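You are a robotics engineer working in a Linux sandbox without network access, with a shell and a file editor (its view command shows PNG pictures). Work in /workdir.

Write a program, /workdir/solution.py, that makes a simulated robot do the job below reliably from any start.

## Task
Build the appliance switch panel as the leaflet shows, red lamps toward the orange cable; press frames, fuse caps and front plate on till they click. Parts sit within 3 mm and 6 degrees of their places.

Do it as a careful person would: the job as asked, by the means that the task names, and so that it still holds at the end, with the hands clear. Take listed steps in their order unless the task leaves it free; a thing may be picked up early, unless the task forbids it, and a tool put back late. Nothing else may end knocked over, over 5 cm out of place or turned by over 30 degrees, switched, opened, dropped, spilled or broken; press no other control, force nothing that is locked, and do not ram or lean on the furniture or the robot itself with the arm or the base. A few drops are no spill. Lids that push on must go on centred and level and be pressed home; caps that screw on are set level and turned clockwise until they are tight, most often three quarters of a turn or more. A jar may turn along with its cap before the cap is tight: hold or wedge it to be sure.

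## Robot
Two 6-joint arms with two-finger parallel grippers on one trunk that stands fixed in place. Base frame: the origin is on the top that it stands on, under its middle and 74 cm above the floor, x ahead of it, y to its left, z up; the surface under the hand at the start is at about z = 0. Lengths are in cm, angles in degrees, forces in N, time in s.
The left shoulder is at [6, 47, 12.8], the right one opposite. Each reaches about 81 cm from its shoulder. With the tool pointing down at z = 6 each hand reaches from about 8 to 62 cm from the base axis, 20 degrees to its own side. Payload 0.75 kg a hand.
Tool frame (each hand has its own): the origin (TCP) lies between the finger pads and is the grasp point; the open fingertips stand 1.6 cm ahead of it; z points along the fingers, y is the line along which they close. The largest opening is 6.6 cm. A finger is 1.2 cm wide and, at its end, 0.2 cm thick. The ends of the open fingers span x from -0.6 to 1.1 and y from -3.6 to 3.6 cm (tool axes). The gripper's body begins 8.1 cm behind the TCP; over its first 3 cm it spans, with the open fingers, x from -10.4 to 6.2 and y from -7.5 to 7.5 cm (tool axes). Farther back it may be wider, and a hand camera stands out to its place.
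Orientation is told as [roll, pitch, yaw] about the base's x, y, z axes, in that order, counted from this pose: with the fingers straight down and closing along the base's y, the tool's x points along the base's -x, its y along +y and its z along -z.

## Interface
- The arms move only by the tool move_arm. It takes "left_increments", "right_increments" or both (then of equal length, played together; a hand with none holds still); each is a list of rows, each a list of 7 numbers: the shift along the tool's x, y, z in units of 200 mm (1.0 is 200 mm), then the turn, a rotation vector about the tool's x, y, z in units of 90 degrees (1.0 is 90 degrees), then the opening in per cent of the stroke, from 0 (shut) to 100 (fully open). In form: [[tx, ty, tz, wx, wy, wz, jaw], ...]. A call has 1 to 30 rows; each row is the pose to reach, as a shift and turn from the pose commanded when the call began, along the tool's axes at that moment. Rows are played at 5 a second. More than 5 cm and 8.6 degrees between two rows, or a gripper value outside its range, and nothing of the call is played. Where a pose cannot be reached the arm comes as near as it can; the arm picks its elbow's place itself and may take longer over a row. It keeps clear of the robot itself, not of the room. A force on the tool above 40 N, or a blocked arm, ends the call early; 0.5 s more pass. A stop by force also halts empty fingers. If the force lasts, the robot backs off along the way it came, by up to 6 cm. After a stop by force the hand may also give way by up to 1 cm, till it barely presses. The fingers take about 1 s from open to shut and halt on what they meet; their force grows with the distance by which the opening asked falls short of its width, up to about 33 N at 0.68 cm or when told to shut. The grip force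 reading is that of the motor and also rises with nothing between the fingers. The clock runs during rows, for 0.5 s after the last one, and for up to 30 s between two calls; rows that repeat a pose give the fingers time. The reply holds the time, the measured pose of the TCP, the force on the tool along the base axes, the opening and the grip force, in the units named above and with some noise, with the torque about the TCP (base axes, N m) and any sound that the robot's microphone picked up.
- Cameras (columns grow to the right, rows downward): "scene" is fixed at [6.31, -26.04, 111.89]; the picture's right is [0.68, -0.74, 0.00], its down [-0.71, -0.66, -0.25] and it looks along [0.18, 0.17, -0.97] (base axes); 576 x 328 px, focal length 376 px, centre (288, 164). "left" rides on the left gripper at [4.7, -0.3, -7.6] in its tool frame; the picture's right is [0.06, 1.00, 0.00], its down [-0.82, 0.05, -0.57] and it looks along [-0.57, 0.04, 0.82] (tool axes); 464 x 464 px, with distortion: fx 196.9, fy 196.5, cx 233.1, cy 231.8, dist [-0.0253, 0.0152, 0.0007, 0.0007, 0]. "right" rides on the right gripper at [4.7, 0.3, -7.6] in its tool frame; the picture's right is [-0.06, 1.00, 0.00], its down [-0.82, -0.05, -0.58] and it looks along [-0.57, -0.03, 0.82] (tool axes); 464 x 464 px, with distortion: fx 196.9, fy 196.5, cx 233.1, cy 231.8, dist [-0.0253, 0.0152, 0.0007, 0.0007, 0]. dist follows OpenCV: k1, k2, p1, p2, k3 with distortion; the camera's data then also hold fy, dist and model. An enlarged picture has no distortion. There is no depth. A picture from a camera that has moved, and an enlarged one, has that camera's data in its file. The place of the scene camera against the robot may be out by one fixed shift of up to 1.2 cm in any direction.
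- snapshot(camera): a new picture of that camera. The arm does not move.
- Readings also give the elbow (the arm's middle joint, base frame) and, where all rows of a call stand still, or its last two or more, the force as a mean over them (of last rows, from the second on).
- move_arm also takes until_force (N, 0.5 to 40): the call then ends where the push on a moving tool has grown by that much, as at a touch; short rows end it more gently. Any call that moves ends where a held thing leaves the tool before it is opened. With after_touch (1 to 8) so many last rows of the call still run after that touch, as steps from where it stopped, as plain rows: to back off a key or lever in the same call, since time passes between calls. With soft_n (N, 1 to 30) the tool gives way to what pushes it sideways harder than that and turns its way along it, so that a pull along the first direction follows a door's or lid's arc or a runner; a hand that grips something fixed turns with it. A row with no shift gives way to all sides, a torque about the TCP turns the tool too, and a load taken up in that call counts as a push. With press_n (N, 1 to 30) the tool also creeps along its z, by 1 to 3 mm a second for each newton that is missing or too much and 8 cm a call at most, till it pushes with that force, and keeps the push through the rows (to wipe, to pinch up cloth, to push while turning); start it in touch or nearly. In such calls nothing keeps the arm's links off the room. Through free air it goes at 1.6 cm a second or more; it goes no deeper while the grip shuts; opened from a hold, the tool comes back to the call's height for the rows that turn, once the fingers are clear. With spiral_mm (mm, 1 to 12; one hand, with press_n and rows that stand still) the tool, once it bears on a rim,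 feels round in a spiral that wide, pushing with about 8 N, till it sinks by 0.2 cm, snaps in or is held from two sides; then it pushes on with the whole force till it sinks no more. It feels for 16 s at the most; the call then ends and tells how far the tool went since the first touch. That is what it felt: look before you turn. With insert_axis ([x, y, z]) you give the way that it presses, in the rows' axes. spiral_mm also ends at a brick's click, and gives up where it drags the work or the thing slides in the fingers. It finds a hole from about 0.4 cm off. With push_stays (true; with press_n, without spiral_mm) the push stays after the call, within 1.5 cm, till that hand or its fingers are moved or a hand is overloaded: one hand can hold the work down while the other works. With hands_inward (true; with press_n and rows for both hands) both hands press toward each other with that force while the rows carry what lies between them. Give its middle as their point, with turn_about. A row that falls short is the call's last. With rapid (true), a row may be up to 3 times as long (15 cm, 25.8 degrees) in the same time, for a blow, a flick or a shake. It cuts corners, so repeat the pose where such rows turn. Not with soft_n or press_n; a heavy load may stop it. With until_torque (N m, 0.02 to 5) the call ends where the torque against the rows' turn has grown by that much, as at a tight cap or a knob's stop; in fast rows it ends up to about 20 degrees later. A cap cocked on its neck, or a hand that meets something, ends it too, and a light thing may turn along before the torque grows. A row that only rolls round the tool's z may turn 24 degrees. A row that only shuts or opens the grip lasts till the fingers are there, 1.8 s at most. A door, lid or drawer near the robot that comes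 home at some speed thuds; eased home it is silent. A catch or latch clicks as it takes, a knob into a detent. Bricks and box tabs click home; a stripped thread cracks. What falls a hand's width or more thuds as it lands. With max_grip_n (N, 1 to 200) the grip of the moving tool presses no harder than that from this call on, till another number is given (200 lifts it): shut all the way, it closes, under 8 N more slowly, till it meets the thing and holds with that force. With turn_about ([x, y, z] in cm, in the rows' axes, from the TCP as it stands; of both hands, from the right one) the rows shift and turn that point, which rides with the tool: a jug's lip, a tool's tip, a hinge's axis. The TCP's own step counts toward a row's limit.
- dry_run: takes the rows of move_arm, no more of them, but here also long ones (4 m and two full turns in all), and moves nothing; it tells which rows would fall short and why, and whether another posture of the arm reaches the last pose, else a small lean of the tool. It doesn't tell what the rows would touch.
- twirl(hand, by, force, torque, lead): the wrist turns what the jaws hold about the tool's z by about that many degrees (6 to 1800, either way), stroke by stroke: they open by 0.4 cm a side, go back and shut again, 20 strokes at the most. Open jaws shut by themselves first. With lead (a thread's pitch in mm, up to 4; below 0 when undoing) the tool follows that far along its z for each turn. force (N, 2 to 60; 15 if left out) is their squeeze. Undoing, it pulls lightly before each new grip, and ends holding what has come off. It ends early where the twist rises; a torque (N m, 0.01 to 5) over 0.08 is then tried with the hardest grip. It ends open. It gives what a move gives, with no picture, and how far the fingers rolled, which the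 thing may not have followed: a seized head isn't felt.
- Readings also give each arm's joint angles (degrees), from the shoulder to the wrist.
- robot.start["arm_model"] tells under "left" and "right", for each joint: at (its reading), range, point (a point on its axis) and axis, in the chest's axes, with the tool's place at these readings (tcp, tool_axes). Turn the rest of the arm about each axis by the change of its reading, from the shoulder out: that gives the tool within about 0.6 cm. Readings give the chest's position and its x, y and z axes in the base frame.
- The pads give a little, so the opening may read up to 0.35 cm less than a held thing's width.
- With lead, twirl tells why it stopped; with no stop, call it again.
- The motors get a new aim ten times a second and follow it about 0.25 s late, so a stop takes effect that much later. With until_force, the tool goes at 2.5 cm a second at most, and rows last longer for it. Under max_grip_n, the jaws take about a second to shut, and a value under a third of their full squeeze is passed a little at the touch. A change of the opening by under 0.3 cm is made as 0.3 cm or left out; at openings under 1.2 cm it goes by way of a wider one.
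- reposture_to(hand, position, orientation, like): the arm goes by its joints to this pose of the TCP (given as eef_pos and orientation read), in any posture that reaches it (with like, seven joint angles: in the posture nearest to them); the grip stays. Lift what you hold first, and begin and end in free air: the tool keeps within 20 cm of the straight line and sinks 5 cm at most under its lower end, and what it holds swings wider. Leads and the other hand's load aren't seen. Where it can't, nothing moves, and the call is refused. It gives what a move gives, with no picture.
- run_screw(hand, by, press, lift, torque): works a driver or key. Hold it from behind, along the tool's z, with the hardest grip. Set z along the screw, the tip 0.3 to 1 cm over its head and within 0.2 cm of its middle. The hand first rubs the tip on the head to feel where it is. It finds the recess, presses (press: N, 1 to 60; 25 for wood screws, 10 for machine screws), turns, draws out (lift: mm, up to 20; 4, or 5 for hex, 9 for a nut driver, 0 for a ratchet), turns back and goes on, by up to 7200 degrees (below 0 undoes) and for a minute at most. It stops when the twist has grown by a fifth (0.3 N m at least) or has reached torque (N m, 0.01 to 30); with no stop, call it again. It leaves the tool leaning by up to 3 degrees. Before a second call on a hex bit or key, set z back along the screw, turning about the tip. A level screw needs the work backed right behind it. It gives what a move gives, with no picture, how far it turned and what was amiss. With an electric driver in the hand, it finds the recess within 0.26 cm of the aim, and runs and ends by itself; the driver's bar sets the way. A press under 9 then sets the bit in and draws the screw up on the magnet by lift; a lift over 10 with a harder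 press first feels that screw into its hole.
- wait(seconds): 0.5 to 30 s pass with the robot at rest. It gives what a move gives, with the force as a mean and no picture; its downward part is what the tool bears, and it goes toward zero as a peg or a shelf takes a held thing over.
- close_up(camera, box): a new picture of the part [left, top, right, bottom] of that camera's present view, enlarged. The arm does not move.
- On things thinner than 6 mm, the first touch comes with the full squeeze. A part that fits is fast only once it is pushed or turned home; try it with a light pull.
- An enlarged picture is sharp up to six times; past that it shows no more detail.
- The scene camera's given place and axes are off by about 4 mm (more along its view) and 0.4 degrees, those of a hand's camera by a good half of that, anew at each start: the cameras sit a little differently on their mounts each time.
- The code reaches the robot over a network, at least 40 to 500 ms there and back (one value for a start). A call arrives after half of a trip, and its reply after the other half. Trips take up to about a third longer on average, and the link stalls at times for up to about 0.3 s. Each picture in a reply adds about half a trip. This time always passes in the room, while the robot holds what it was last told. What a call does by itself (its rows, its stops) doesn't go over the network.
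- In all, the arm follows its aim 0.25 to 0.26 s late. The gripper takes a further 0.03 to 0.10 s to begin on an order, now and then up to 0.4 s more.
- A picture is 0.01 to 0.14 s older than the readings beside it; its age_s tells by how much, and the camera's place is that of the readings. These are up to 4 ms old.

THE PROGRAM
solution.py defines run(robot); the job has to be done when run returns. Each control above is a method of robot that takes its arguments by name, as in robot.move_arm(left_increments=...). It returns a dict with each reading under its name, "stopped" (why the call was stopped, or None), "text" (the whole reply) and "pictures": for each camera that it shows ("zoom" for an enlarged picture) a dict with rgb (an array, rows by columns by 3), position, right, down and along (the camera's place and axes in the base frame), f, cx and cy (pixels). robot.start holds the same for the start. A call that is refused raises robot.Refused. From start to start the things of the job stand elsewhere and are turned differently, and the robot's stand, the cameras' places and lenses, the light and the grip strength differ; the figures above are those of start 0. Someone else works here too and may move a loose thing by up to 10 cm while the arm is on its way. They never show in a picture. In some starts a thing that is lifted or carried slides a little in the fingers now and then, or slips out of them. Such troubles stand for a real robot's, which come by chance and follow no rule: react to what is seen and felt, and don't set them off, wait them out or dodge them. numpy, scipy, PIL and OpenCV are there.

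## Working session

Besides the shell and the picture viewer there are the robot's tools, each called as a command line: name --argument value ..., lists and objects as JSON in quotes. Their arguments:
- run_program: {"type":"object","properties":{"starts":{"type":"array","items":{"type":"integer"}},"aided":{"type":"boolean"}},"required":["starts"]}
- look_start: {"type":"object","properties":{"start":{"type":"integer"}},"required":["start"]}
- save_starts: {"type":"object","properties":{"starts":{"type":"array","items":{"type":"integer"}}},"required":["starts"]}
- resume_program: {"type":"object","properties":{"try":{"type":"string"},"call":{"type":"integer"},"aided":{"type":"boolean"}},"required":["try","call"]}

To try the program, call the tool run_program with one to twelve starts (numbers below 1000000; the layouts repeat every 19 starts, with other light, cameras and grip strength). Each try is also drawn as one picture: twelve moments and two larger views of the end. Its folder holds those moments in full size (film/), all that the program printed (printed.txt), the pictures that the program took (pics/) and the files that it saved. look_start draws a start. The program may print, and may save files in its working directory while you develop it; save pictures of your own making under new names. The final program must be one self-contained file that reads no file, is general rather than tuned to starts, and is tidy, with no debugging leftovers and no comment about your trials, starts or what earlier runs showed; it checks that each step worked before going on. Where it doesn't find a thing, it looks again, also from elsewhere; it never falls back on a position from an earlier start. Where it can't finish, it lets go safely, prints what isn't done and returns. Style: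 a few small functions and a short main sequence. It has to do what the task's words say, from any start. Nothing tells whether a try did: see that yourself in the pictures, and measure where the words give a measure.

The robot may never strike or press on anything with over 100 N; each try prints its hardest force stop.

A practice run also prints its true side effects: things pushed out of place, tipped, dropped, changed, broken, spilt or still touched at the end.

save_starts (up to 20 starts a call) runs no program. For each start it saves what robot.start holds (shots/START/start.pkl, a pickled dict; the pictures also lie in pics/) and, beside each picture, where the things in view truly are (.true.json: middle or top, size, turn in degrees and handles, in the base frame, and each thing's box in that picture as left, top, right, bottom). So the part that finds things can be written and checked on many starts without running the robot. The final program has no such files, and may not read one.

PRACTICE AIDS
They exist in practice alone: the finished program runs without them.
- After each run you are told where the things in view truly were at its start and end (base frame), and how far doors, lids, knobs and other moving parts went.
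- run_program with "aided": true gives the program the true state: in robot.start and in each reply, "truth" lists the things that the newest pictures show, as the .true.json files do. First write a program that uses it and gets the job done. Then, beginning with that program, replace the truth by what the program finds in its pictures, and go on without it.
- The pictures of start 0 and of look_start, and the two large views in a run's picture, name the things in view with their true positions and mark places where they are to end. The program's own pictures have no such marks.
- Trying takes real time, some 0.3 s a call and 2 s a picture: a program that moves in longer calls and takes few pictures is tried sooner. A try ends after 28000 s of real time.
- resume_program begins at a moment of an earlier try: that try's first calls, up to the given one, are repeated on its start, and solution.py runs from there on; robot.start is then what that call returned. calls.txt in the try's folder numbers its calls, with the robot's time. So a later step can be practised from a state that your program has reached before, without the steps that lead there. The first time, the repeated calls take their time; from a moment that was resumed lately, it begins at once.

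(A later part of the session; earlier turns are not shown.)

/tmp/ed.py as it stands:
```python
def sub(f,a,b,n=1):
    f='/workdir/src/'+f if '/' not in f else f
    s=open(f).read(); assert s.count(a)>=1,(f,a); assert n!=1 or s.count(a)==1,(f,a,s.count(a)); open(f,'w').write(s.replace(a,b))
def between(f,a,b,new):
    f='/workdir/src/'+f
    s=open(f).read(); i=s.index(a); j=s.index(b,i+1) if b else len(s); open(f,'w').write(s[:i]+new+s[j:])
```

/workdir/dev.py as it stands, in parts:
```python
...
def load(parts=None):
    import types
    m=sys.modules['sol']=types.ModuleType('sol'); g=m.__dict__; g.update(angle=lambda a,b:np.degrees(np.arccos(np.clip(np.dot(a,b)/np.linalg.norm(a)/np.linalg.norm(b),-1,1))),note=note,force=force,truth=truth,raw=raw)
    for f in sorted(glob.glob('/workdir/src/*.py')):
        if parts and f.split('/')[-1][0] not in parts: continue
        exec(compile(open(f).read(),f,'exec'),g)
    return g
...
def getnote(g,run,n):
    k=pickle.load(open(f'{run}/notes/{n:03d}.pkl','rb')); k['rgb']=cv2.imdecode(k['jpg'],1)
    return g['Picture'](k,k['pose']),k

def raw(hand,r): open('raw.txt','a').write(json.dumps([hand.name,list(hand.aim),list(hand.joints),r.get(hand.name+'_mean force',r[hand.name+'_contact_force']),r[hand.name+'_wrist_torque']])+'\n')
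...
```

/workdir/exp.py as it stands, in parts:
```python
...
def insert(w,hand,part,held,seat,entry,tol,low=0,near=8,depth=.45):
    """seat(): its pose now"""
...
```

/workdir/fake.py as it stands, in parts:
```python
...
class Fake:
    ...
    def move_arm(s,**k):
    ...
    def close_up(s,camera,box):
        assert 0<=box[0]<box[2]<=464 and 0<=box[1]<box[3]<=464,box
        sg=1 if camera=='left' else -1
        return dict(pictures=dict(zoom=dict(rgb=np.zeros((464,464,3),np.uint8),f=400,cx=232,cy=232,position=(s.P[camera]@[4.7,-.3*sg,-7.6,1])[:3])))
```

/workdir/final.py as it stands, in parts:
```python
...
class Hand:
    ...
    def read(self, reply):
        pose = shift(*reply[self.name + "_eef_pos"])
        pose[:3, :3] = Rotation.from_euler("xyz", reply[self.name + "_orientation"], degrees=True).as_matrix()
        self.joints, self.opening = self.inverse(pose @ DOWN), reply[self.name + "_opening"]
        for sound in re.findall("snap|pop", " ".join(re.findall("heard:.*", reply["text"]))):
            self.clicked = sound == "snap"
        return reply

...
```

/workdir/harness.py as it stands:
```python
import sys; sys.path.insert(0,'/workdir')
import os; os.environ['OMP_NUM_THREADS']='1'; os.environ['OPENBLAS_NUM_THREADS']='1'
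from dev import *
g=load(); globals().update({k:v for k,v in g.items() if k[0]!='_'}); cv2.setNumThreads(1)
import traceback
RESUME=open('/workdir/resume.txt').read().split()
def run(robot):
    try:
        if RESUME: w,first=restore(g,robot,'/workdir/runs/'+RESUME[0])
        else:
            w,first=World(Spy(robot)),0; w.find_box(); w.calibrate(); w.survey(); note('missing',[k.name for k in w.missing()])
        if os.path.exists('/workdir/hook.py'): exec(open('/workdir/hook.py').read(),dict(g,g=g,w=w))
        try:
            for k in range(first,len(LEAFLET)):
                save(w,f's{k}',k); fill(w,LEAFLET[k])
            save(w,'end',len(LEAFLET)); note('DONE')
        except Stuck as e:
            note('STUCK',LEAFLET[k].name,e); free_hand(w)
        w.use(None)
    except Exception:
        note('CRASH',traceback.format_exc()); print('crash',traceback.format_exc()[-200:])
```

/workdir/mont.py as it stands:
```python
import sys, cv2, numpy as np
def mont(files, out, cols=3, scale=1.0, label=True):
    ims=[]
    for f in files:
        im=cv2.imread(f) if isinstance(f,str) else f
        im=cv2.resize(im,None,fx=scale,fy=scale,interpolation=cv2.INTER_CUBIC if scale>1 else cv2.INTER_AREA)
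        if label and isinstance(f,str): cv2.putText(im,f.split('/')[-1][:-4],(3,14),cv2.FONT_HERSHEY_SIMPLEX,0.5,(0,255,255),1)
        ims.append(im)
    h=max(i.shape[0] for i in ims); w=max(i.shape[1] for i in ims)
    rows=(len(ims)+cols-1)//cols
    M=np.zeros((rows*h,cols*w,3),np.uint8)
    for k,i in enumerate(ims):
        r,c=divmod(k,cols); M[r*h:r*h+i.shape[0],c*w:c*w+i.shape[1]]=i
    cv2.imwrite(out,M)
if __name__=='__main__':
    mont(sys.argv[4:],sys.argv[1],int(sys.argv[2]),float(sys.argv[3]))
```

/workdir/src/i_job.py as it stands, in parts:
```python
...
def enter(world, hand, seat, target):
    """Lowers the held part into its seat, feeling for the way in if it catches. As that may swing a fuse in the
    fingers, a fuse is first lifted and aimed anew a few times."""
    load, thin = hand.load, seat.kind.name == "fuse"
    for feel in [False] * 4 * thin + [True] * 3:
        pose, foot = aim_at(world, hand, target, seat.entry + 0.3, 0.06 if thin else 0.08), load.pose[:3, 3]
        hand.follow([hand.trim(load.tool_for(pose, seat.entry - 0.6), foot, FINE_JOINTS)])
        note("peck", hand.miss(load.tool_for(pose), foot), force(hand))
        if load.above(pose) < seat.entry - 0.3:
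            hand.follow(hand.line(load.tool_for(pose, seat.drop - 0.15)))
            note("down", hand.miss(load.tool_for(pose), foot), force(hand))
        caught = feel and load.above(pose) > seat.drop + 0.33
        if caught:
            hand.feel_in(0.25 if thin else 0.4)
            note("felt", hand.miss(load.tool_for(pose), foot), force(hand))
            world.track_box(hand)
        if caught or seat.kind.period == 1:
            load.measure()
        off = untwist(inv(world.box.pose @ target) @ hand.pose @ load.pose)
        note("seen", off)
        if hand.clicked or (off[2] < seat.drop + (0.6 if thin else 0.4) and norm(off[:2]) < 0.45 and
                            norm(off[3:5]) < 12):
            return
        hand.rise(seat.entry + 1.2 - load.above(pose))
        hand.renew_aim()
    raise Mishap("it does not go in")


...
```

```bash
cd /workdir && awk '/PLAN cap at x -3, y -1.27/{p=1} p' runs/044_start102/log.txt | cut -c1-230 | sed 's/  */ /g' | head -90; cat nv.py
```

```text
PLAN cap at x -3, y -1.27 in the box [ 27.64 -24.25 2.03] right -6 1.56 0.0 1.0 True [-3. -1.27 2.08]
recognise cap [ 27.56 -24.77 2.03] 0 6 0.59 0.59 #196
recognise cap [ 27.61 -24.83 1.98] 0 -6 0.50 0.50 #197
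shut 1.46 [-0.06 -0.1 -0.21]
held 0.33 [-0.01 -0.07 -0. 0.03 0. -0.02] 0.33 [-0.01 -0.07 -0. 0.03 0. -0.02] #198
held 0.44 [ 0. 0. -0.01 -0.04 0.01 0.04] 0.44 [ 0. 0. -0.01 -0.04 0.01 0.04] #199
held 0.3 [ 0. -0.01 -0.03 0.07 0.01 0.02] 0.3 [ 0. -0.01 -0.03 0.07 0.01 0.02] #200
panel [np.float64(0.59), np.float64(0.59)] 1694 [ 0.08 -0.03 0.02 0.06 0.03 -0.06] #201
over [-0.04 0.06 1.56 0.24 0.19 -0.05] [ 2.2 5.7 -0.6]
peck [-0.02 -0.08 0.71] [-1.8 -4.3 -1. ]
down [ 0. 0.03 -0.01] [ 4.7 10.4 1.8]
held 0.41 [ 0. 0. -0. 0. 0.01 -0. ] 0.41 [ 0. 0. -0. 0. 0.01 -0. ] #202
seen [ 0.02 -0.02 -0.01 -0.1 -0.02 -0.15]
panel [np.float64(0.62), np.float64(0.62)] 1947 [-0.05 0.03 -0.02 -0.03 0.05 0.04] #203
seated cap 0.61 [ 0.03 -0.08 -0.09 -0.03 0.15 -0.4 ] 0.55 [ 0.05 -0.13 -0.11 -1.83 -0.38 -1.75] #204
 truth [30.84 -0.64 9.57] []
touch [0.13 0.14 0.15] [-0.1 -0.6 3.2]
 press 6 [30.95 -0.54 10.53] [-1.8 -3.1 7.3] False
 press 9 [30.97 -0.5 10.51] [-0.1 -0.9 13.3] False
 press 12 [30.98 -0.47 10.49] [ 3.1 5.1 18.2] False
 [656] move_arm 927.1 | heard: snap
 press 15 [30.94 -0.56 10.42] [ 3.4 5.4 18.9] True
click True [0.07 0.09 0.04]
panel [np.float64(0.58), np.float64(0.6)] 1844 [-0.03 -0. 0. -0.03 -0.05 0.12] #205
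saved s17 at call 659 t 929.3 cpu 134
PLAN cap at x -3, y -3.81 in the box [ 27.52 -29.5 2.04] right -6 1.56 0.0 0.9 True [-3. -3.81 2.08]
recognise cap [ 27.48 -29.98 2. ] 0 14 0.59 0.59 #206
recognise cap [ 27.52 -29.98 2.03] 1 5 0.56 0.56 #207
shut 1.48 [-0.07 -0.05 0.09]
held 0.51 [-0.04 -0.08 -0. 0.04 0.02 0.01] 0.51 [-0.04 -0.08 -0. 0.04 0.02 0.01] #208
held 0.56 [ 0. 0. -0.01 0.1 0.02 0.03] 0.56 [ 0. 0. -0.01 0.1 0.02 0.03] #209
held 0.46 [0. 0. 0. 0.08 0.02 0.02] 0.46 [0. 0. 0. 0.08 0.02 0.02] #210
panel [np.float64(0.58), np.float64(0.58)] 1321 [ 0.09 0.01 0.01 -0.09 0.03 -0.15] #211
over [-0.14 0.09 1.71 -0.01 -0.2 -0.15] [-1. -1.1 -2.2]
peck [0.09 0.16 0.58] [-1.4 -2.1 1. ]
down [0.22 0.23 0.27] [3.5 6.6 3.2]
held 0.55 [ 0. 0. -0.01 0.07 0.02 0.05] 0.55 [ 0. 0. -0.01 0.07 0.02 0.05] #212
seen [-0.06 -0.31 0.28 -0.71 0.34 -0.38]
panel [np.float64(0.58), np.float64(0.58)] 1693 [-0.05 0. 0. 0.05 -0.07 0.08] #213
seated cap 0.1 [ 0.06 -0.09 0.04 0.54 0.47 -0.05] 0.11 [-0.23 -0.27 -0.05 1.89 1.67 -1.57] #214
 truth [30.79 -3.17 9.58] []
panel [np.float64(0.61), np.float64(0.61)] 1758 [-0.07 0.04 0.06 0.02 0.23 0.03] #215
seated cap 0.17 [ 0.02 -0.13 0.06 0.69 0.21 0.05] 0.18 [-0.2 -0.27 0.15 0.67 -2.12 -1.12] #216
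 truth [30.73 -3.13 9.65] []
panel [np.float64(0.59), np.float64(0.59)] 1769 [ 0.01 0.02 -0.02 -0.07 -0.08 -0.01] #217
seated cap 0.17 [ 0.01 -0.12 0.07 0.81 0.79 0.09] 0.15 [-0.26 -0.32 0.08 -0.27 -0.42 0.64] #218
 truth [30.74 -3.1 9.63] []
MISHAP it does not lie in its seat
scan [30.79 -2.98 2. ] #219
scan [26 -2 2] #220
scan [26 2 2] #221
scan [ 39 -13 2] #222
recognise cap [42.34 1.3 3.85] 0 3 0.22 0.22 #223
scan [ 19 -13 2] #224
scan [39 13 2] #225
recognise cap [42.18 -0.09 3.86] 0 -30 0.16 0.16 #226
scan [19 13 2] #227
scan [ 29 -26 2] #228
scan [ 47 -26 2] #229
recognise cap [ 42.03 -44.6 0.92] 0 0 -0.32 -0.32 #230
scan [29 26 2] #231
scan [ 10 -24 2] #232
scan [47 26 2] #233
recognise cap [46.36 45.57 0.91] 0 3 -0.29 -0.29 #234
scan [10 24 2] #235
scan [ 39 -39 2] #236
recognise cap [ 52.41 -41.33 0.92] 0 1 -0.00 -0.00 #237
scan [ 19 -39 2] #238
scan [39 39 2] #239
scan [19 39 2] #240
scan [ 30 -58 2] #241
scan [30 58 2] #242
scan [30.79 -2.98 2. ] #243
scan [26 -2 2] #244
scan [26 2 2] #245
scan [ 39 -13 2] #246
recognise cap [42.2 1.36 3.85] 0 24 0.35 0.35 #247
scan [ 19 -13 2] #248
recognise cap [5.43 1.55 0.93] 0 -42 0.22 0.22 #249
recognise cap [ 18.37 -25.12 0.92] 0 -6 -0.08 -0.08 #250
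recognise cap [ 18.32 -27.69 0.92] 0 0 -0.11 -0.11 #251
scan [39 13 2] #252
recognise cap [42.15 -0.09 3.86] 0 -38 0.20 0.20 #253
scan [19 13 2] #254
recognise cap [ 5.54 -2.21 0.92] 0 42 0.05 0.05 #255
scan [ 29 -26 2] #256
recognise cap [ 20.64 -44.14 0.92] 0 3 -0.41 -0.41 #257
scan [ 47 -26 2] #258
recognise cap [ 42.27 -44.43 0.92] 0 0 -0.29 -0.29 #259
recognise cap [ 52.5 -24.76 0.92] 0 6 -0.11 -0.11 #260
"""dev: python3 nv.py run cols scale n1 n2 ... -> pics/m.png"""
import sys; sys.path.insert(0,'/workdir')
from dev import *
from mont import mont
g=load(); globals().update(g)
run=glob.glob('runs/'+sys.argv[1])[0]; ims=[]
for a in sys.argv[4:]:
    r=run
    if ':' in a: r,a=a.split(':'); r=glob.glob('runs/'+r)[0]
    p,k=getnote(g,r,int(a))
    oth=placed(fingers(k['fingers'][0]),k['fingers'][1]) if 'fingers' in k else []
    items=[(KINDS[k['kind']].shape,k['found'])] if 'found' in k else []
    items+=[(KINDS[n].shape,P) for n,P in k.get('items',[])]
    im=draw(g,p,items,oth,step=8); cv2.putText(im,a,(3,20),0,.7,(0,255,255),2); ims.append(im)
mont(ims,'pics/m.png',int(sys.argv[2]),float(sys.argv[3]))
```

```bash
cd /workdir && python3 nv.py 044_start102 3 0.75 208 210 211 212 213 216
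```

```text
(no output)
```

View /workdir/pics/m.png

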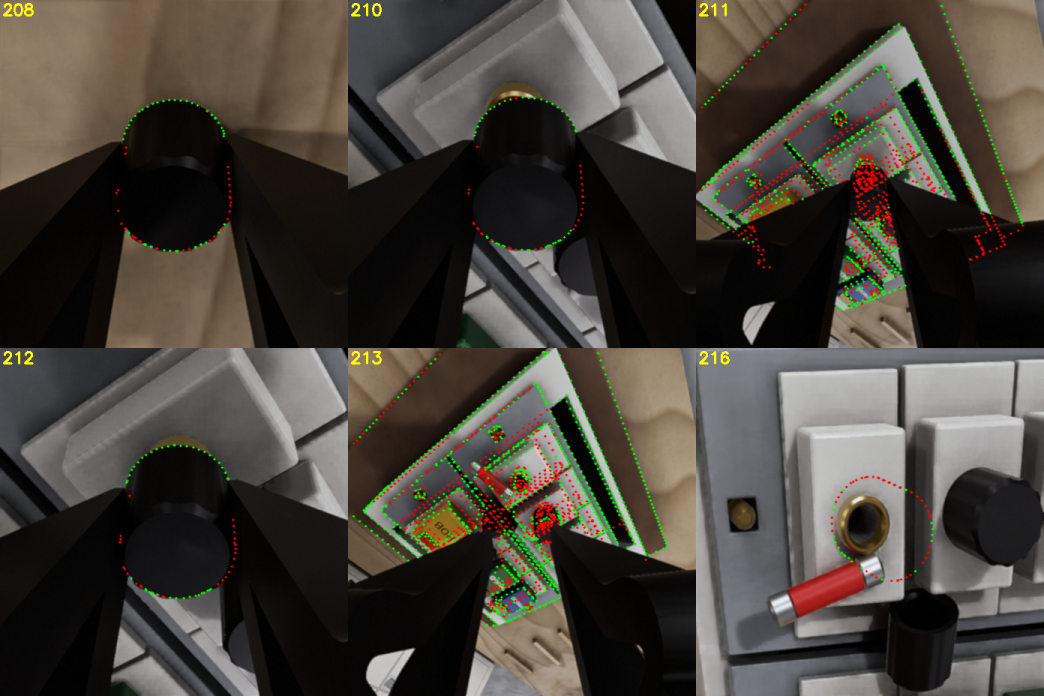

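```bash
cd /workdir && awk '/PLAN red fuse at x -3, y -3.81/{p=1} /PLAN cap at x -3, y 1.27/{p=0} p' runs/044_start102/log.txt | cut -c1-230 | sed 's/  */ /g' | head -60
```

```text
PLAN red fuse at x -3, y -3.81 in the box [ 23.04 -25.92 3.12] right 0 0.6 0.0 0.87 True [-3. -3.81 0.9 ]
recognise racked fuse [ 22.96 -26.12 3.05] 1 0 0.80 0.80 #167
colour 3.97
recognise racked fuse [ 23.01 -26.13 3.01] 2 7 0.64 0.64 #168
shut 0.48 [-0.05 -0.02 0.16]
held 0.47 [-0.01 -0.04 -0. 0.01 0.05 -0. ] 0.47 [-0.01 -0.04 -0. 0.01 0.05 -0. ] #169
held 0.63 [ 0.01 -0.03 -0.04 -0.39 -2.61 0. ] 0.63 [ 0.01 -0.03 -0.04 -0.39 -2.61 0. ] #170
held 0.62 [ 0. -0. -0.01 0.02 0.22 -0.01] 0.62 [ 0. -0. -0.01 0.02 0.22 -0.01] #171
panel [np.float64(0.53), np.float64(0.53)] 1859 [-0.04 -0.03 0. -0.14 -0.07 0.09] #172
over [-0.06 0.01 1.83 0.27 -0.33 0.14] [-3.1 -4.8 -0.7]
peck [-0.06 0.01 0.95] [-3.6 -7.5 -0.3]
down [ 0.06 -0.09 0.19] [4.7 8.3 0.3]
held 0.36 [ 0.01 0.01 -0.07 -0.05 -2.84 -0.02] 0.36 [ 0.01 0.01 -0.07 -0.05 -2.84 -0.02] #173
seen [ 0.09 0.16 0.27 2.09 -2.1 0.06]
panel [np.float64(0.62), np.float64(0.62)] 2081 [ 0. 0.05 0.03 0.03 -0.01 0.01] #174
seated fuse 0.63 [ 0.02 0.08 -0. 0.33 -0.28 -0.18] 0.62 [ 0.05 0.16 -0.04 2.17 -0.73 -0.6 ] #175
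 truth [30.72 -3.16 8.8 ] []
saved s14 at call 548 t 781.8 cpu 117
PLAN cap at x -3, y 3.81 in the box [ 27.64 -14.45 2.05] right -12 1.56 0.0 1.59 True [-3. 3.81 2.08]
recognise cap [ 27.74 -14.17 2.01] 0 -6 0.69 0.69 #176
recognise cap [ 27.7 -14.19 2.03] 1 -3 0.71 0.71 #177
shut 1.47 [-0.1 0.07 -0.15]
held 0.34 [-0.05 -0.05 -0. -0.12 0. 0. ] 0.34 [-0.05 -0.05 -0. -0.12 0. 0. ] #178
held 0.42 [ 0. -0.03 0.01 0.21 0. -0.01] 0.42 [ 0. -0.03 0.01 0.21 0. -0.01] #179
held 0.4 [ 0. -0. -0. 0.18 0. -0.01] 0.4 [ 0. -0. -0. 0.18 0. -0.01] #180
panel [np.float64(0.55), np.float64(0.55)] 1993 [ 0.02 -0.04 -0.02 0.01 0.16 -0.13] #181
over [-0.08 0. 1.59 0.07 0.15 -0.23] [ 3.3 5.8 -0.9]
peck [0.11 0.19 1.05] [-3.8 -8.2 -3.1]
down [ 0.12 0.02 -0.01] [ 4.1 9.3 -0.4]
held 0.4 [ 0. 0.01 -0. -0.15 0. 0.04] 0.4 [ 0. 0.01 -0. -0.15 0. 0.04] #182
seen [-0.06 0.1 -0.01 0.05 0.37 -0.1 ]
panel [np.float64(0.56), np.float64(0.56)] 2075 [-0.04 -0.04 0.02 -0.05 -0.02 0.02] #183
seated cap 0.66 [-0.04 0.04 -0.02 0.42 -0.69 -0.95] 0.67 [-0.05 0.04 -0.06 0.24 -1.25 -2.31] #184
 truth [30.89 4.39 9.58] []
touch [0.02 0.16 0.11] [-1.2 -4.2 1.5]
 press 6 [30.88 4.5 10.51] [-2.8 -6.6 5.3] False
 press 9 [30.91 4.58 10.49] [ 0.6 1.4 13.5] False
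 [580] move_arm 828.9 | heard: snap
 press 12 [30.92 4.56 10.4 ] [ 2. 4.2 17.5] True
click True [-0. 0.11 0.13]
panel [np.float64(0.55), np.float64(0.56)] 2015 [-0.01 0.04 -0.04 0.1 0.1 0.05] #185
saved s15 at call 583 t 831.2 cpu 122
```

```bash
cd /workdir && cat > raw.py <<'EOF'
"""dev: python3 raw.py run cols scale n... (no overlays)"""
import sys; sys.path.insert(0,'/workdir')
from dev import *
from mont import mont
g=load(); run=glob.glob('runs/'+sys.argv[1])[0]; ims=[]
for a in sys.argv[4:]:
    p,k=getnote(g,run,int(a)); im=np.ascontiguousarray(np.clip(p.rgb[:,:,::-1]**0.8*255,0,255).astype(np.uint8)); cv2.putText(im,a,(3,20),0,.7,(0,255,255),2); ims.append(im)
mont(ims,'pics/m.png',int(sys.argv[2]),float(sys.argv[3]))
EOF
python3 raw.py 044_start102 3 0.8 175 185 201 205 211 214; grep -n "" runs/044_start102/all.txt | awk -F: '$1>0' | python3 -c "
import sys,json
for l in sys.stdin:
    j=json.loads(l.split(':',1)[1])
    if 668<=j[0]<=690:
        t=j[3]; g=lambda k:[x for x in t.split('\n') if x.startswith(k)]
        print(j[0],j[1],g('right_eef')[0][14:],g('right_contact')[0][20:],g('right_open')[0][14:],g('heard'),g('time'))
"
```

```text
668 move_arm  [27.58, -29.4, 6.86]  [0.0, 0.5, -2.4]  1.48 [] ['time: 945.4']
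670 move_arm  [30.62, -4.98, 15.71]  [-3.8, -6.5, -2.0]  1.48 [] ['time: 950.6']
671 move_arm  [30.15, -2.51, 12.6]  [0.4, 1.4, 2.1]  1.48 [] ['time: 952.5']
674 move_arm  [30.45, -2.57, 12.28]  [4.2, 6.8, 1.2]  1.48 [] ['time: 955.0']
675 move_arm  [30.46, -2.52, 12.33]  [2.2, 6.4, -0.8]  1.48 [] ['time: 956.2']
676 move_arm  [30.47, -2.53, 12.38]  [2.0, 2.8, -1.2]  1.48 [] ['time: 957.4']
677 move_arm  [30.41, -2.31, 12.47]  [3.8, 7.8, -0.1]  1.48 [] ['time: 958.6']
678 move_arm  [30.42, -2.51, 12.46]  [0.4, 1.5, -2.6]  1.48 [] ['time: 959.8']
679 move_arm  [30.6, -2.43, 12.52]  [-0.1, 1.5, -1.6]  1.48 [] ['time: 960.9']
680 move_arm  [30.53, -2.57, 12.56]  [-1.0, -1.1, -2.2]  1.48 [] ['time: 962.1']
681 move_arm  [30.57, -2.26, 11.43]  [-1.4, -2.1, 1.0]  1.48 [] ['time: 963.3']
682 move_arm  [30.64, -2.21, 11.13]  [3.5, 6.6, 3.2]  1.48 [] ['time: 964.5']
684 move_arm  [30.55, -2.31, 10.96]  [2.5, 5.6, -0.3]  2.28 [] ['time: 966.5']
685 move_arm  [30.56, -2.12, 15.2]  [1.1, 3.4, -3.2]  2.28 [] ['time: 967.9']
686 wait  [30.56, -2.11, 15.25]  [1.3, 3.3, -2.1]  2.28 [] ['time: 968.9']
687 reposture_to  [30.59, -2.05, 15.28]  [4.1, 8.1, 0.9]  2.28 [] ['time: 969.7']
690 move_arm  [32.43, -6.54, 21.13]  [2.1, 3.7, 0.0]  2.28 [] ['time: 975.4']
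```

View /workdir/pics/m.png

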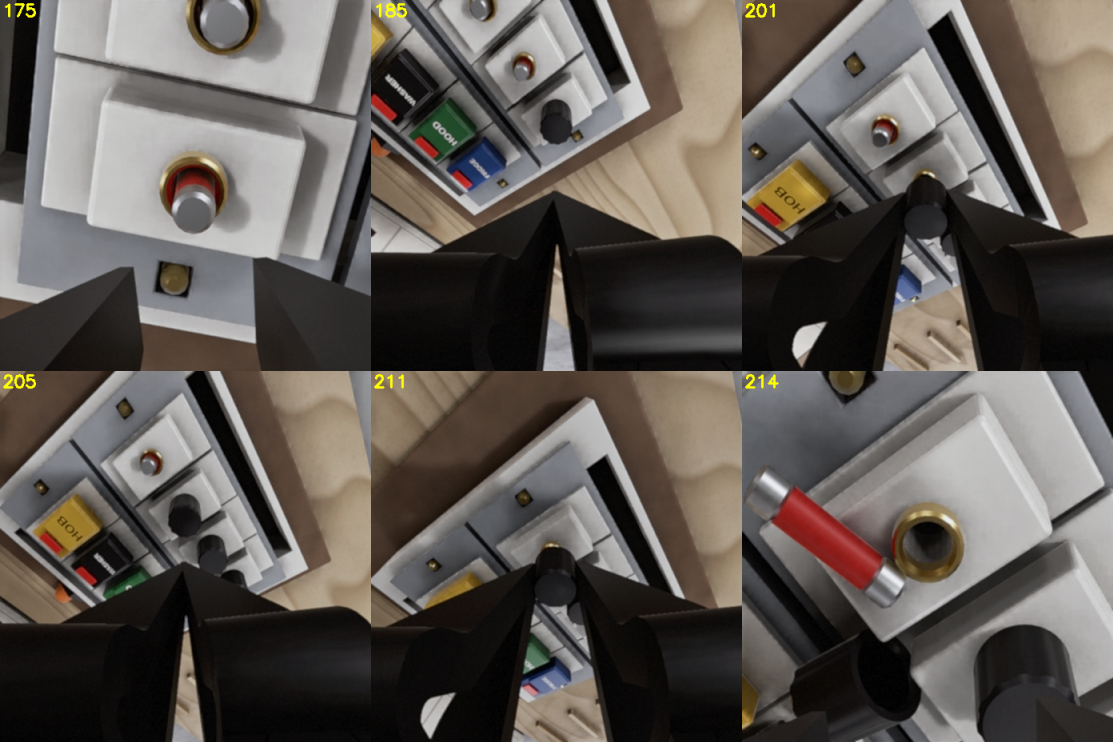

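```bash
cd /workdir && cat > caps.py <<'EOF'
import glob,os,re,sys,numpy as np
np.set_printoptions(precision=2,suppress=True,linewidth=200)
def vec(l): return np.array(re.search(r'\[([^\]]*)\]',l).group(1).split(),float)
rows=[]
for run in sorted(sum((glob.glob('runs/'+p+'_*') for p in sys.argv[2:]),[])):
    f=run+'/log.txt'
    if not os.path.exists(f): continue
    cur=None
    for l in open(f).read().split('\n'):
        if l.startswith('PLAN'): cur={'run':run[5:],'plan':l[5:30],'ev':[]} if re.match('PLAN '+sys.argv[1],l) else None; rows+=[cur] if cur else []
        if cur is None: continue
        for k in ('over','peck','down','felt','seen','seated','click','MISHAP'):
            if l.startswith(k): cur['ev'].append((k,l))
        if 'heard' in l: cur['ev'].append(('heard',l))
A=[]
for r in rows:
    seen=[vec(l) for k,l in r['ev'] if k=='seen']
    if not seen: continue
    over=[vec(l) for k,l in r['ev'] if k=='over']; peck=[vec(l) for k,l in r['ev'] if k=='peck']; down=[vec(l) for k,l in r['ev'] if k=='down']
    st=[l for k,l in r['ev'] if k=='seated']
    A.append([np.hypot(*over[0][:2]),np.hypot(*peck[0][:2]),peck[0][2],np.hypot(*seen[-1][:2]),seen[-1][2],len(seen)])
    if np.hypot(*seen[-1][:2])>.22 or seen[-1][2]>.15+(sys.argv[1]!='cap')*.3 or len(seen)>1 or len(st)>1:
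        print(r['run'],r['plan'][-14:],'over',over[-1][:3],'peck',peck[-1],'seen',seen[-1][:5],len(seen),'felt'*any(k=='felt' for k,l in r['ev']),'|',st and (st[0].split()[2],vec(st[0])[:3],len(st)),[l[6:11] for k,l in r['ev'] if k in('click','MISHAP')])
A=np.array(A); print(len(A)); print(np.percentile(A,[5,50,75,90,97,100],axis=0))
EOF
python3 caps.py cap 030 033 043 044
```

```text
033_start60 , y 1.27 in th over [-0.    0.01  1.65] peck [0.03 0.04 0.82] seen [-0.05 -0.05  0.19 -0.39  0.03] 1  | ('0.69', array([ 0.08, -0.11, -0.  ]), 1) ['True ']
033_start62 , y 3.81 in th over [-0.05 -0.03  1.76] peck [-0.09  0.04  0.63] seen [-0.   -0.03  0.16 -0.04  0.24] 1  | ('0.66', array([-0.02, -0.01,  0.08]), 1) ['True ']
033_start63 , y 1.27 in th over [ 0.03 -0.02  1.75] peck [0.02 0.08 0.74] seen [-0.04  0.    0.26 -0.2  -0.34] 1  | ('0.72', array([ 0.03, -0.06,  0.01]), 1) ['True ']
033_start63 , y -1.27 in t over [ 0.07 -0.05  1.55] peck [-0.02  0.04  0.85] seen [ 0.01 -0.    0.17 -0.48 -0.23] 1  | ('0.67', array([ 0.  , -0.03,  0.12]), 1) ['True ']
033_start65 , y -3.81 in t over [-0.05 -0.05  1.67] peck [-0.03  0.07  0.62] seen [0.01 0.17 0.18 1.79 0.04] 1 felt | ('0.61', array([0.05, 0.05, 0.04]), 1) ['True ']
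033_start66 , y -3.81 in t over [-0.03  0.02  1.64] peck [0.01 0.1  0.98] seen [ 0.05  0.1   0.17 -0.05 -0.02] 1  | ('0.63', array([ 0.02, -0.13, -0.09]), 1) ['True ']
033_start67 , y -1.27 in t over [0.03 0.04 1.64] peck [-0.04  0.01  0.4 ] seen [-0.04  0.04  0.25  0.31  0.13] 1  | ('0.61', array([ 0.09, -0.08,  0.04]), 1) ['True ']
043_start80 , y 3.81 in th over [ 0.03 -0.02  1.76] peck [-0.17 -0.04  0.72] seen [-0.12 -0.02  0.25 -0.48 -0.2 ] 1  | ('0.68', array([ 0.19, -0.07, -0.  ]), 1) ['True ']
043_start82 , y -1.27 in t over [0.01 0.05 1.49] peck [0.03 0.07 0.7 ] seen [ 0.12 -0.22  0.11 -0.3  -0.42] 1  | ('0.67', array([ 0.11, -0.11, -0.03]), 1) ['True ']
043_start85 , y -3.81 in t over [0.04 0.   1.65] peck [ 0.08 -0.05  0.63] seen [-0.1   0.04  0.2  -0.23  0.02] 1  | ('0.59', array([-0.01, -0.06, -0.12]), 1) ['True ']
043_start86 , y 3.81 in th over [ 0.04 -0.05  1.49] peck [-0.1  -0.01  0.68] seen [ 0.13 -0.02  0.21 -0.23 -0.47] 1  | ('0.69', array([ 0.04,  0.02, -0.05]), 1) ['True ']
043_start86 , y -1.27 in t over [-0.04 -0.01  1.76] peck [-0.09  0.01  0.54] seen [-0.04  0.03  0.24  0.46 -0.17] 1  | ('0.61', array([-0.01, -0.07,  0.02]), 1) ['True ']
043_start86 , y -3.81 in t over [-0.04  0.    1.61] peck [-0.01 -0.07  0.64] seen [ 0.07 -0.06  0.17 -0.18 -0.36] 1  | ('0.61', array([-0.04, -0.07,  0.02]), 1) ['True ']
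043_start90 , y -3.81 in t over [-0.02 -0.03  1.67] peck [-0.05 -0.05  0.56] seen [ 0.02  0.04  0.25 -0.48 -0.17] 1  | ('0.67', array([ 0.01, -0.16, -0.1 ]), 1) ['True ']
044_start101 , y 1.27 in th over [-0.01 -0.04  1.72] peck [0.02 0.27 0.93] seen [ 0.08 -0.12  0.01 -0.09 -0.25] 2 felt | ('0.64', array([ 0.06, -0.04, -0.07]), 1) ['True ']
044_start101 , y -1.27 in t over [-0.05  0.05  1.59] peck [-0.04  0.17  0.65] seen [ 0.21 -0.16  0.04 -1.69 -1.38] 1 felt | ('0.68', array([ 0.18,  0.07, -0.04]), 1) ['True ']
044_start101 , y -3.81 in t over [0.04 0.05 1.74] peck [-0.03  0.15  0.95] seen [-0.01  0.07  0.2  -0.43 -0.12] 1  | ('0.72', array([-0.02, -0.09, -0.04]), 1) ['True ']
044_start102 , y 1.27 in th over [-0.    0.01  1.54] peck [-0.01 -0.03  0.66] seen [-0.08  0.08  0.3  -0.29  0.03] 1  | ('0.63', array([ 0.1 , -0.11, -0.04]), 1) ['True ']
044_start102 , y -3.81 in t over [-0.14  0.09  1.71] peck [0.09 0.16 0.58] seen [-0.06 -0.31  0.28 -0.71  0.34] 1  | ('0.1', array([ 0.06, -0.09,  0.04]), 3) [' it d']
044_start92 , y 3.81 in th over [-0.02 -0.    1.76] peck [0.15 0.14 1.14] seen [ 0.1  -0.23  0.02 -0.44 -0.06] 1 felt | ('0.69', array([ 0.01, -0.1 , -0.04]), 1) ['True ']
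044_start92 , y -3.81 in t over [ 0.04 -0.01  1.6 ] peck [0.06 0.09 0.77] seen [-0.19  0.05  0.28  0.01  0.6 ] 1  | ('0.72', array([-0.06,  0.01, -0.02]), 1) ['True ']
044_start94 , y 3.81 in th over [-0.06 -0.01  1.52] peck [0.   0.   0.89] seen [ 0.08 -0.1   0.25 -0.13 -0.37] 1  | ('0.73', array([ 0.  , -0.05,  0.02]), 1) ['True ']
044_start96 , y 3.81 in th over [-0.    0.02  1.57] peck [0.04 0.07 1.16] seen [-0.24  0.07  0.   -2.44 -7.5 ] 1 felt | ('0.66', array([-0.08,  0.03,  0.08]), 1) ['True ']
143
[[ 0.02  0.01  0.44  0.01 -0.06  1.  ]
 [ 0.05  0.07  0.7   0.06  0.04  1.  ]
 [ 0.07  0.11  0.82  0.11  0.1   1.  ]
 [ 0.08  0.16  0.97  0.14  0.17  1.  ]
 [ 0.09  0.19  1.15  0.24  0.25  1.  ]
 [ 0.19  0.25  1.33  0.32  0.3   2.  ]]
```

```bash
cd /workdir && python3 -c "
import json
for l in open('runs/044_start102/all.txt'):
    j=json.loads(l)
    if 680<=j[0]<=685: print(j[0],j[1],j[2])
"; sed -n 682,686p runs/044_start102/calls.txt
cat > solution.py <<'EOF'
import numpy as np
def run(robot):
    box=[150,130,310,290]
    robot.close_up(camera='right',box=box)
    for jaw in (34.2,34.2):
        r=robot.move_arm(right_increments=[[0,0,0,0,0,0,jaw]]*5); print(r['right_eef_pos'],r['right_opening'],r['right_contact_force'])
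        robot.close_up(camera='right',box=box)
    for k in range(3):
        r=robot.move_arm(right_increments=[[0,0,-.06,0,0,0,34.2]]*2); print(r['right_eef_pos'],r['right_opening'],r['right_contact_force'])
        robot.close_up(camera='right',box=box)
EOF
```

```text
680 move_arm {'right_increments': [0.006876, 0.006452, 0.000456, -0.004099, 0.00448, 0.004448, 0.0]}
681 move_arm {'right_increments': [0.006821, 0.003128, 0.109897, -0.002531, 0.021135, -0.002864, 0.0]}
682 move_arm {'right_increments': [0.004003, 0.002497, -0.02498, 0.008245, -0.021104, 0.001944, 0.0]}
684 move_arm {'right_increments': [0.0, 0.0, 0.0, 0.0, 0.0, 0.0, 34.242424]}
685 move_arm {'right_increments': [-0.044517, -0.002534, -0.22415, 0.000216, -0.01051, -0.000346, 34.242424]}
682 964.5 s move_arm
683 964.6 s close_up
684 966.5 s move_arm
685 967.9 s move_arm
686 968.9 s wait
```

resume_program --try "044_start102" --call 683

```text
start 102: the program ran to its end; ended at 971 s after 11 calls; force stops 0; side effects: none; picture: runs/045_start102/film.png
truly, at the start (base frame, cm): fridge switch module middle [13.3, 6.5, 1.9], turned 13.0 degrees; fuse module middle [32.3, -35.7, 3.3], turned -103.0 degrees; cartridge fuse middle [23.0, -15.1, 2.5], turned -90.0 degrees; hood switch module middle [15.3, 20.1, 1.9], turned -98.0 degrees; fuse module middle [35.2, -15.5, 3.3], turned 142.0 degrees; cartridge fuse middle [23.0, -22.3, 2.5], turned -90.0 degrees; washer switch module middle [22.0, 17.9, 3.1], turned -65.0 degrees; fuse module middle [34.3, -25.2, 3.3], turned -92.0 degrees; cartridge fuse middle [23.0, -18.7, 2.5], turned -90.0 degrees; hob switch module middle [21.3, 28.8, 3.1], turned -122.0 degrees; fuse module middle [33.9, -30.8, 3.3], turned -95.0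 degrees; cartridge fuse middle [23.0, -25.9, 2.5], turned -90.0 degrees; grid frame middle [45.5, 22.0, 2.3], turned -90.0 degrees; grid frame middle [36.7, 22.0, 2.3], turned -90.0 degrees; fuse cap middle [27.7, -14.0, 2.1], turned -90.0 degrees; fuse cap middle [27.7, -19.2, 2.1], turned -90.0 degrees
truly, at the end (base frame, cm): fridge switch module middle [36.6, 4.9, 6.9], turned -90.0 degrees; fuse module middle [30.7, -2.9, 7.1], turned 90.0 degrees; cartridge fuse middle [30.6, 4.9, 8.8], turned 16.0 degrees; hood switch module middle [36.6, 2.3, 6.9], turned -90.0 degrees; fuse module middle [30.6, 4.9, 7.1], turned 90.0 degrees; washer switch module middle [36.6, -0.3, 6.9], turned -90.0 degrees; fuse module middle [30.6, 2.3, 7.1], turned 90.0 degrees; hob switch module middle [36.6, -2.8, 6.9], turned -90.0 degrees; fuse module middle [30.6, -0.2, 7.1], turned 90.0 degrees; cartridge fuse middle [31.8, -3.7, 9.0], turned 18.0 degrees; grid frame middle [30.6, 1.0, 6.9], turned -90.0 degrees; grid frame middle [36.6, 1.0, 6.9], turned 90.0 degrees; fuse cap middle [30.6, 4.9, 9.6], turned 165.0 degrees; fuse cap middle [30.6, 2.3, 9.6], turned 41.0 degrees; fuse cap middle [30.6, -0.2, 9.6], turned 48.0 degrees; fuse cap middle [33.3, -1.3, 8.3], turned -33.0 degrees
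[30.56, -2.28, 10.95] 2.28 [2.8, 5.7, 1.0]
[30.55, -2.29, 10.97] 2.28 [4.0, 4.6, -0.3]
[30.35, -2.62, 11.25] 2.28 [-0.3, 1.0, -2.9]
[30.21, -2.86, 12.64] 2.28 [-0.2, 0.5, -2.6]
[30.09, -3.03, 13.8] 2.28 [0.5, 0.2, -2.9]
```

```bash
cd /workdir && cp harness.py solution.py && ls runs/045_start102/pics | head -20; python3 - <<'EOF'
import glob,cv2,sys
sys.path.insert(0,'.')
from mont import mont
ims=[cv2.imread(f) for f in sorted(glob.glob('runs/045_start102/pics/*zoom*.png'))]
ims=[((i/255.)**0.6*255).astype('uint8') for i in ims]
mont(ims[:6],'pics/m.png',3,0.75)
EOF
```

```text
739_zoom.json
739_zoom.png
740_zoom.json
740_zoom.png
742_zoom.json
742_zoom.png
744_zoom.json
744_zoom.png
746_zoom.json
746_zoom.png
748_zoom.json
748_zoom.png
750_zoom.json
750_zoom.png
```

View /workdir/pics/m.png

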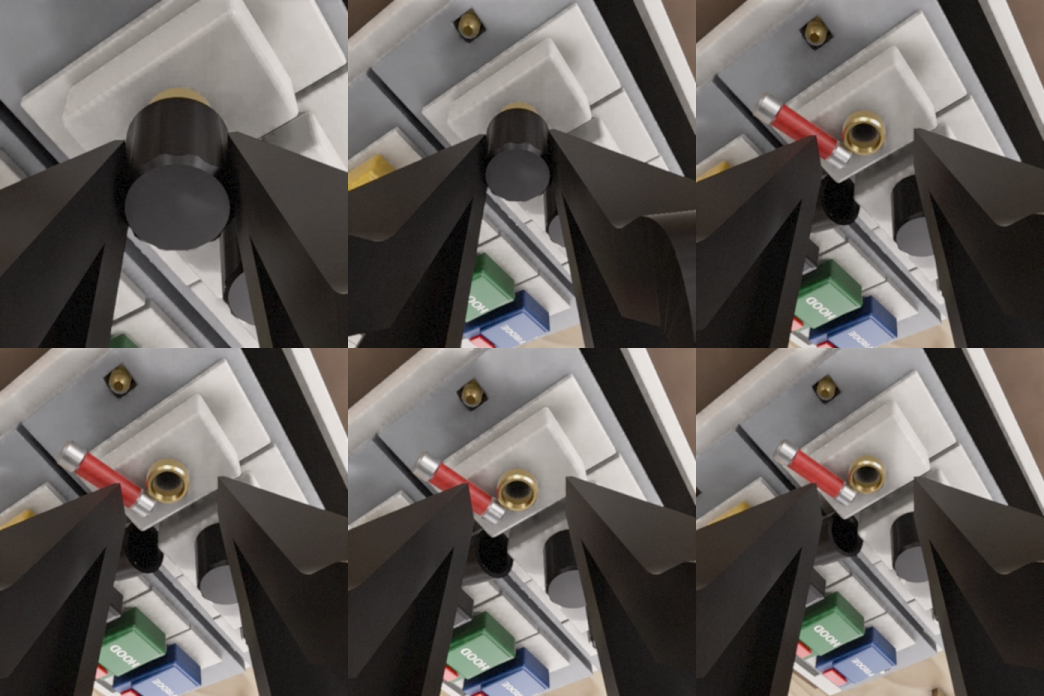

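```bash
cd /workdir && python3 - <<'EOF'
exec(open('/tmp/ed.py').read())
f='src/i_job.py'
sub(f,'''        if hand.clicked or (off[2] < seat.drop + (0.6 if thin else 0.4) and norm(off[:2]) < 0.45 and
                            norm(off[3:5]) < 12):
            return
''','''        aside, high = norm(off[:2]), off[2] - seat.drop
        jammed = seat.kind.name == "cap" and aside + high > 0.45
        if hand.clicked or (high < (0.6 if thin else 0.4) and aside < 0.45 and norm(off[3:5]) < 12 and not jammed):
            return
''')
EOF
echo 044_start102/s17.pkl > resume.txt; python3 caps.py '(red|brown) fuse' 043 044
```

```text
043_start80 at x -3, y 3.8 over [-0.02  0.04  1.89] peck [-0.04  0.05  0.91] seen [-0.04 -0.29  0.43 -5.42 -1.45] 1  | ('0.65', array([-0.02, -0.05, -0.02]), 1) []
043_start80  x -3, y 1.27  over [-0.03 -0.04  1.98] peck [ 0.05 -0.02  1.13] seen [ 0.05  0.09 -0.07 -0.02 -0.44] 2  | ('0.76', array([-0.  ,  0.04, -0.05]), 1) []
043_start81 at x -3, y 3.8 over [-0.05 -0.    1.99] peck [-0.01 -0.06  1.06] seen [ 0.05 -0.18  0.63  0.99 -0.07] 2  | ('0.64', array([ 0.  , -0.08, -0.01]), 1) []
043_start82 at x -3, y 3.8 over [-0.05  0.    1.95] peck [0.01 0.   0.88] seen [-0.01 -0.37  0.2  -8.25  0.03] 1  | ('0.71', array([-0.02, -0.04, -0.02]), 1) []
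043_start83 at x -3, y 3.8 over [-0.04  0.03  1.95] peck [0.02 0.1  1.08] seen [ 0.1  -0.13  0.07 -6.03 -6.09] 3  | ('0.67', array([-0.03,  0.04, -0.01]), 1) []
043_start83  x -3, y 1.27  over [-0.01 -0.04  1.96] peck [0.06 0.04 0.93] seen [ 0.16 -0.24  0.11 -7.39 -4.34] 1  | ('0.68', array([ 0.03,  0.02, -0.01]), 1) []
043_start83 at x -3, y -1. over [-0.01 -0.01  1.87] peck [ 0.01 -0.15  0.77] seen [ 0.02 -0.29  0.7  -9.03 -2.14] 4  | ('0.62', array([ 0.  , -0.08,  0.01]), 1) []
043_start83  x -3, y -3.81 over [ 0.06 -0.11  2.07] peck [-0.07 -0.14  0.85] seen [  0.12  -0.24   0.4  -11.04  -3.05] 1  | ('0.67', array([ 0.05,  0.  , -0.03]), 1) []
043_start84 at x -3, y -1. over [-0.01 -0.05  2.  ] peck [-0.01 -0.06  0.73] seen [  0.18  -0.25   0.36 -10.31  -5.9 ] 1  | ('0.73', array([-0.02,  0.01, -0.09]), 1) []
043_start85 at x -3, y 3.8 over [0.07 0.03 1.98] peck [-0.05 -0.1   0.84] seen [ 0.13 -0.21  0.03 -3.37 -3.12] 1  | ('0.67', array([-0.01, -0.11,  0.02]), 1) []
043_start85  x -3, y 1.27  over [0.04 0.04 1.85] peck [ 0.01 -0.01  1.12] seen [ 0.05 -0.09  0.16 -5.91 -5.75] 2  | ('0.66', array([-0.09,  0.07, -0.02]), 1) []
043_start86  x -3, y 1.27  over [-0.05  0.03  2.  ] peck [-0.01 -0.1   0.87] seen [-0.11  0.22  0.27  7.9   0.11] 1  | ('0.76', array([-0.1 ,  0.02, -0.03]), 1) []
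043_start88  x -3, y 1.27  over [ 0.   -0.02  1.97] peck [0.03 0.1  1.14] seen [-0.02  0.05  0.65  5.18  3.12] 3  | ('0.65', array([-0.01,  0.06,  0.04]), 1) []
043_start89 at x -3, y 3.8 over [-0.03  0.01  2.04] peck [0.08 0.16 1.12] seen [ 0.1  -0.2   0.09 -4.92 -4.85] 1  | ('0.65', array([-0.03, -0.01,  0.  ]), 1) []
043_start90  x -3, y 1.27  over [-0.02  0.01  1.91] peck [0.02 0.01 1.23] seen [ 0.15 -0.05  0.1  -4.23 -2.12] 2  | ('0.66', array([0.02, 0.04, 0.02]), 1) []
043_start90 at x -3, y -1. over [-0.01  0.02  1.87] peck [0.01 0.01 1.16] seen [ 0.02  0.05 -0.02  5.29  0.22] 2  | ('0.59', array([0.02, 0.05, 0.04]), 1) []
043_start90  x -3, y -3.81 over [ 0.01 -0.06  1.95] peck [0.07 0.11 1.11] seen [-0.02  0.12  0.08  3.77  1.99] 3  | ('0.6', array([-0.  ,  0.01,  0.06]), 1) []
043_start91 at x -3, y 3.8 over [-0.04  0.03  2.03] peck [0.06 0.   0.92] seen [-0.05  0.09  0.4   2.97 -0.09] 3  | ('0.64', array([-0.08,  0.01, -0.03]), 1) []
043_start91  x -3, y 1.27  over [-0.05 -0.03  1.82] peck [0.08 0.01 1.23] seen [ 0.3  -0.23 -0.02 -8.1  -8.18] 2  | ('0.72', array([ 0.01,  0.04, -0.01]), 1) []
043_start91 at x -3, y -1. over [-0.18  0.08  2.02] peck [-0.08 -0.1   0.99] seen [-0.14  0.    0.21 -0.2   0.03] 2  | ('0.65', array([-0.03,  0.  , -0.01]), 1) []
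044_start100  x -3, y 1.27  over [-0.04  0.01  1.94] peck [0.06 0.1  0.98] seen [ 0.04 -0.03  0.59 -1.68 -2.79] 1  | ('0.78', array([-0.04,  0.05, -0.02]), 1) []
044_start100  x -3, y -3.81 over [-0.03  0.01  1.91] peck [-0.05  0.04  1.  ] seen [ 0.14 -0.08  0.08 -4.8  -2.8 ] 3  | ('0.69', array([ 0.01,  0.06, -0.01]), 1) []
044_start101  x -3, y 1.27  over [-0.05  0.    1.97] peck [-0.06 -0.03  0.78] seen [-0.07  0.05  0.43  4.05  4.07] 2  | ('0.75', array([ 0.02, -0.05, -0.03]), 1) []
044_start101 at x -3, y -1. over [-0.03 -0.02  2.02] peck [0.02 0.05 1.13] seen [-0.13  0.17  0.12  1.7   7.1 ] 4  | ('0.72', array([-0.01,  0.07, -0.01]), 1) []
044_start101  x -3, y -3.81 over [0.01 0.04 1.95] peck [0.01 0.13 1.17] seen [ 0.2  -0.15 -0.01 -5.02 -5.1 ] 1  | ('0.79', array([-0.  ,  0.05, -0.03]), 1) []
044_start102  x -3, y 1.27  over [-0.02 -0.05  1.97] peck [0.07 0.05 1.  ] seen [-0.01 -0.09  0.19 -3.88 -2.19] 2  | ('0.63', array([-0.02,  0.01,  0.01]), 1) []
044_start102 at x -3, y -1. over [0.04 0.01 1.97] peck [-0.05 -0.06  1.01] seen [ 0.03 -0.16  0.78 -9.33 -2.73] 2  | ('0.59', array([0.01, 0.  , 0.01]), 1) []
044_start103 at x -3, y 3.8 over [0.03 0.02 1.83] peck [-0.02 -0.05  1.16] seen [  0.39  -0.11  -0.05  -2.6  -10.42] 1  | ('0.73', array([ 0.06, -0.04, -0.07]), 1) []
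044_start103  x -3, y 1.27  over [-0.13  0.05  1.98] peck [-0.06 -0.01  0.86] seen [-0.23  0.01  0.13 -0.1   9.05] 1  | ('0.67', array([ 0.04, -0.01,  0.  ]), 1) []
044_start103 at x -3, y -1. over [-0.04 -0.04  1.61] peck [0.08 0.13 1.19] seen [-0.28  0.13  0.55  3.08  5.51] 1  | ('0.6', array([-0.09,  0.05,  0.03]), 1) []
044_start103  x -3, y -3.81 over [-0.   -0.02  1.86] peck [-0.05 -0.1   0.55] seen [-0.02 -0.13  0.26  0.72  0.35] 2  | ('0.7', array([-0.04, -0.07, -0.01]), 1) []
044_start94 at x -3, y 3.8 over [-0.07  0.06  2.  ] peck [-0.02  0.04  1.1 ] seen [ 0.05 -0.01  0.03 -0.49  0.48] 2  | ('0.67', array([ 0.08,  0.01, -0.02]), 1) []
044_start94  x -3, y 1.27  over [-0.05  0.01  1.82] peck [-0.01 -0.06  0.97] seen [ 0.11  0.26  0.19  4.99 -0.9 ] 1  | ('0.79', array([-0.02,  0.07, -0.03]), 1) []
044_start94  x -3, y -3.81 over [-0.04 -0.    1.91] peck [ 0.04 -0.02  0.77] seen [ 0.26  0.01  0.33  4.   -7.31] 1  | ('0.7', array([ 0.03,  0.  , -0.01]), 1) []
044_start95 at x -3, y -1. over [-0.04 -0.01  1.97] peck [ 0.03 -0.    0.73] seen [-0.02 -0.05  0.11 -1.47  0.84] 2  | ('0.73', array([ 0.02,  0.03, -0.02]), 1) []
044_start96 at x -3, y 3.8 over [ 0.06 -0.08  2.14] peck [ 0.   -0.11  1.08] seen [ 0.15 -0.25  0.01 -3.55 -3.47] 1  | ('0.74', array([ 0.03, -0.09, -0.  ]), 1) []
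044_start96  x -3, y 1.27  over [-0.    0.02  1.86] peck [-0.03 -0.06  1.03] seen [ 0.11 -0.11  0.18 -6.26 -6.6 ] 2  | ('0.68', array([-0.05,  0.03, -0.03]), 1) []
044_start97 at x -3, y -1. over [-0.04  0.02  1.88] peck [0.15 0.14 1.35] seen [ 0.03 -0.29  0.07 -3.35 -0.16] 5 felt | ('0.55', array([0.02, 0.  , 0.01]), 1) []
044_start97  x -3, y -3.81 over [0.02 0.05 1.96] peck [0.2  0.1  1.01] seen [0.   0.11 0.66 8.13 1.98] 2  | ('0.6', array([ 0.  ,  0.07, -0.02]), 1) []
044_start98  x -3, y -3.81 over [0.01 0.01 1.92] peck [0.06 0.11 1.28] seen [-0.11  0.    0.33  1.49  5.92] 2  | ('0.56', array([0.04, 0.01, 0.02]), 1) []
044_start99  x -3, y 1.27  over [-0.14 -0.04  2.08] peck [-0.09 -0.04  0.96] seen [ 0.09 -0.13  0.52 -1.62 -6.48] 3  | ('0.76', array([-0.06, -0.03, -0.02]), 1) []
93
[[ 0.02  0.01  0.75  0.03 -0.04  1.  ]
 [ 0.05  0.07  0.98  0.14  0.12  1.  ]
 [ 0.06  0.11  1.1   0.19  0.27  2.  ]
 [ 0.08  0.14  1.43  0.29  0.42  2.  ]
 [ 0.13  0.17  1.58  0.32  0.65  3.24]
 [ 0.2   0.23  1.71  0.41  0.78  5.  ]]
```

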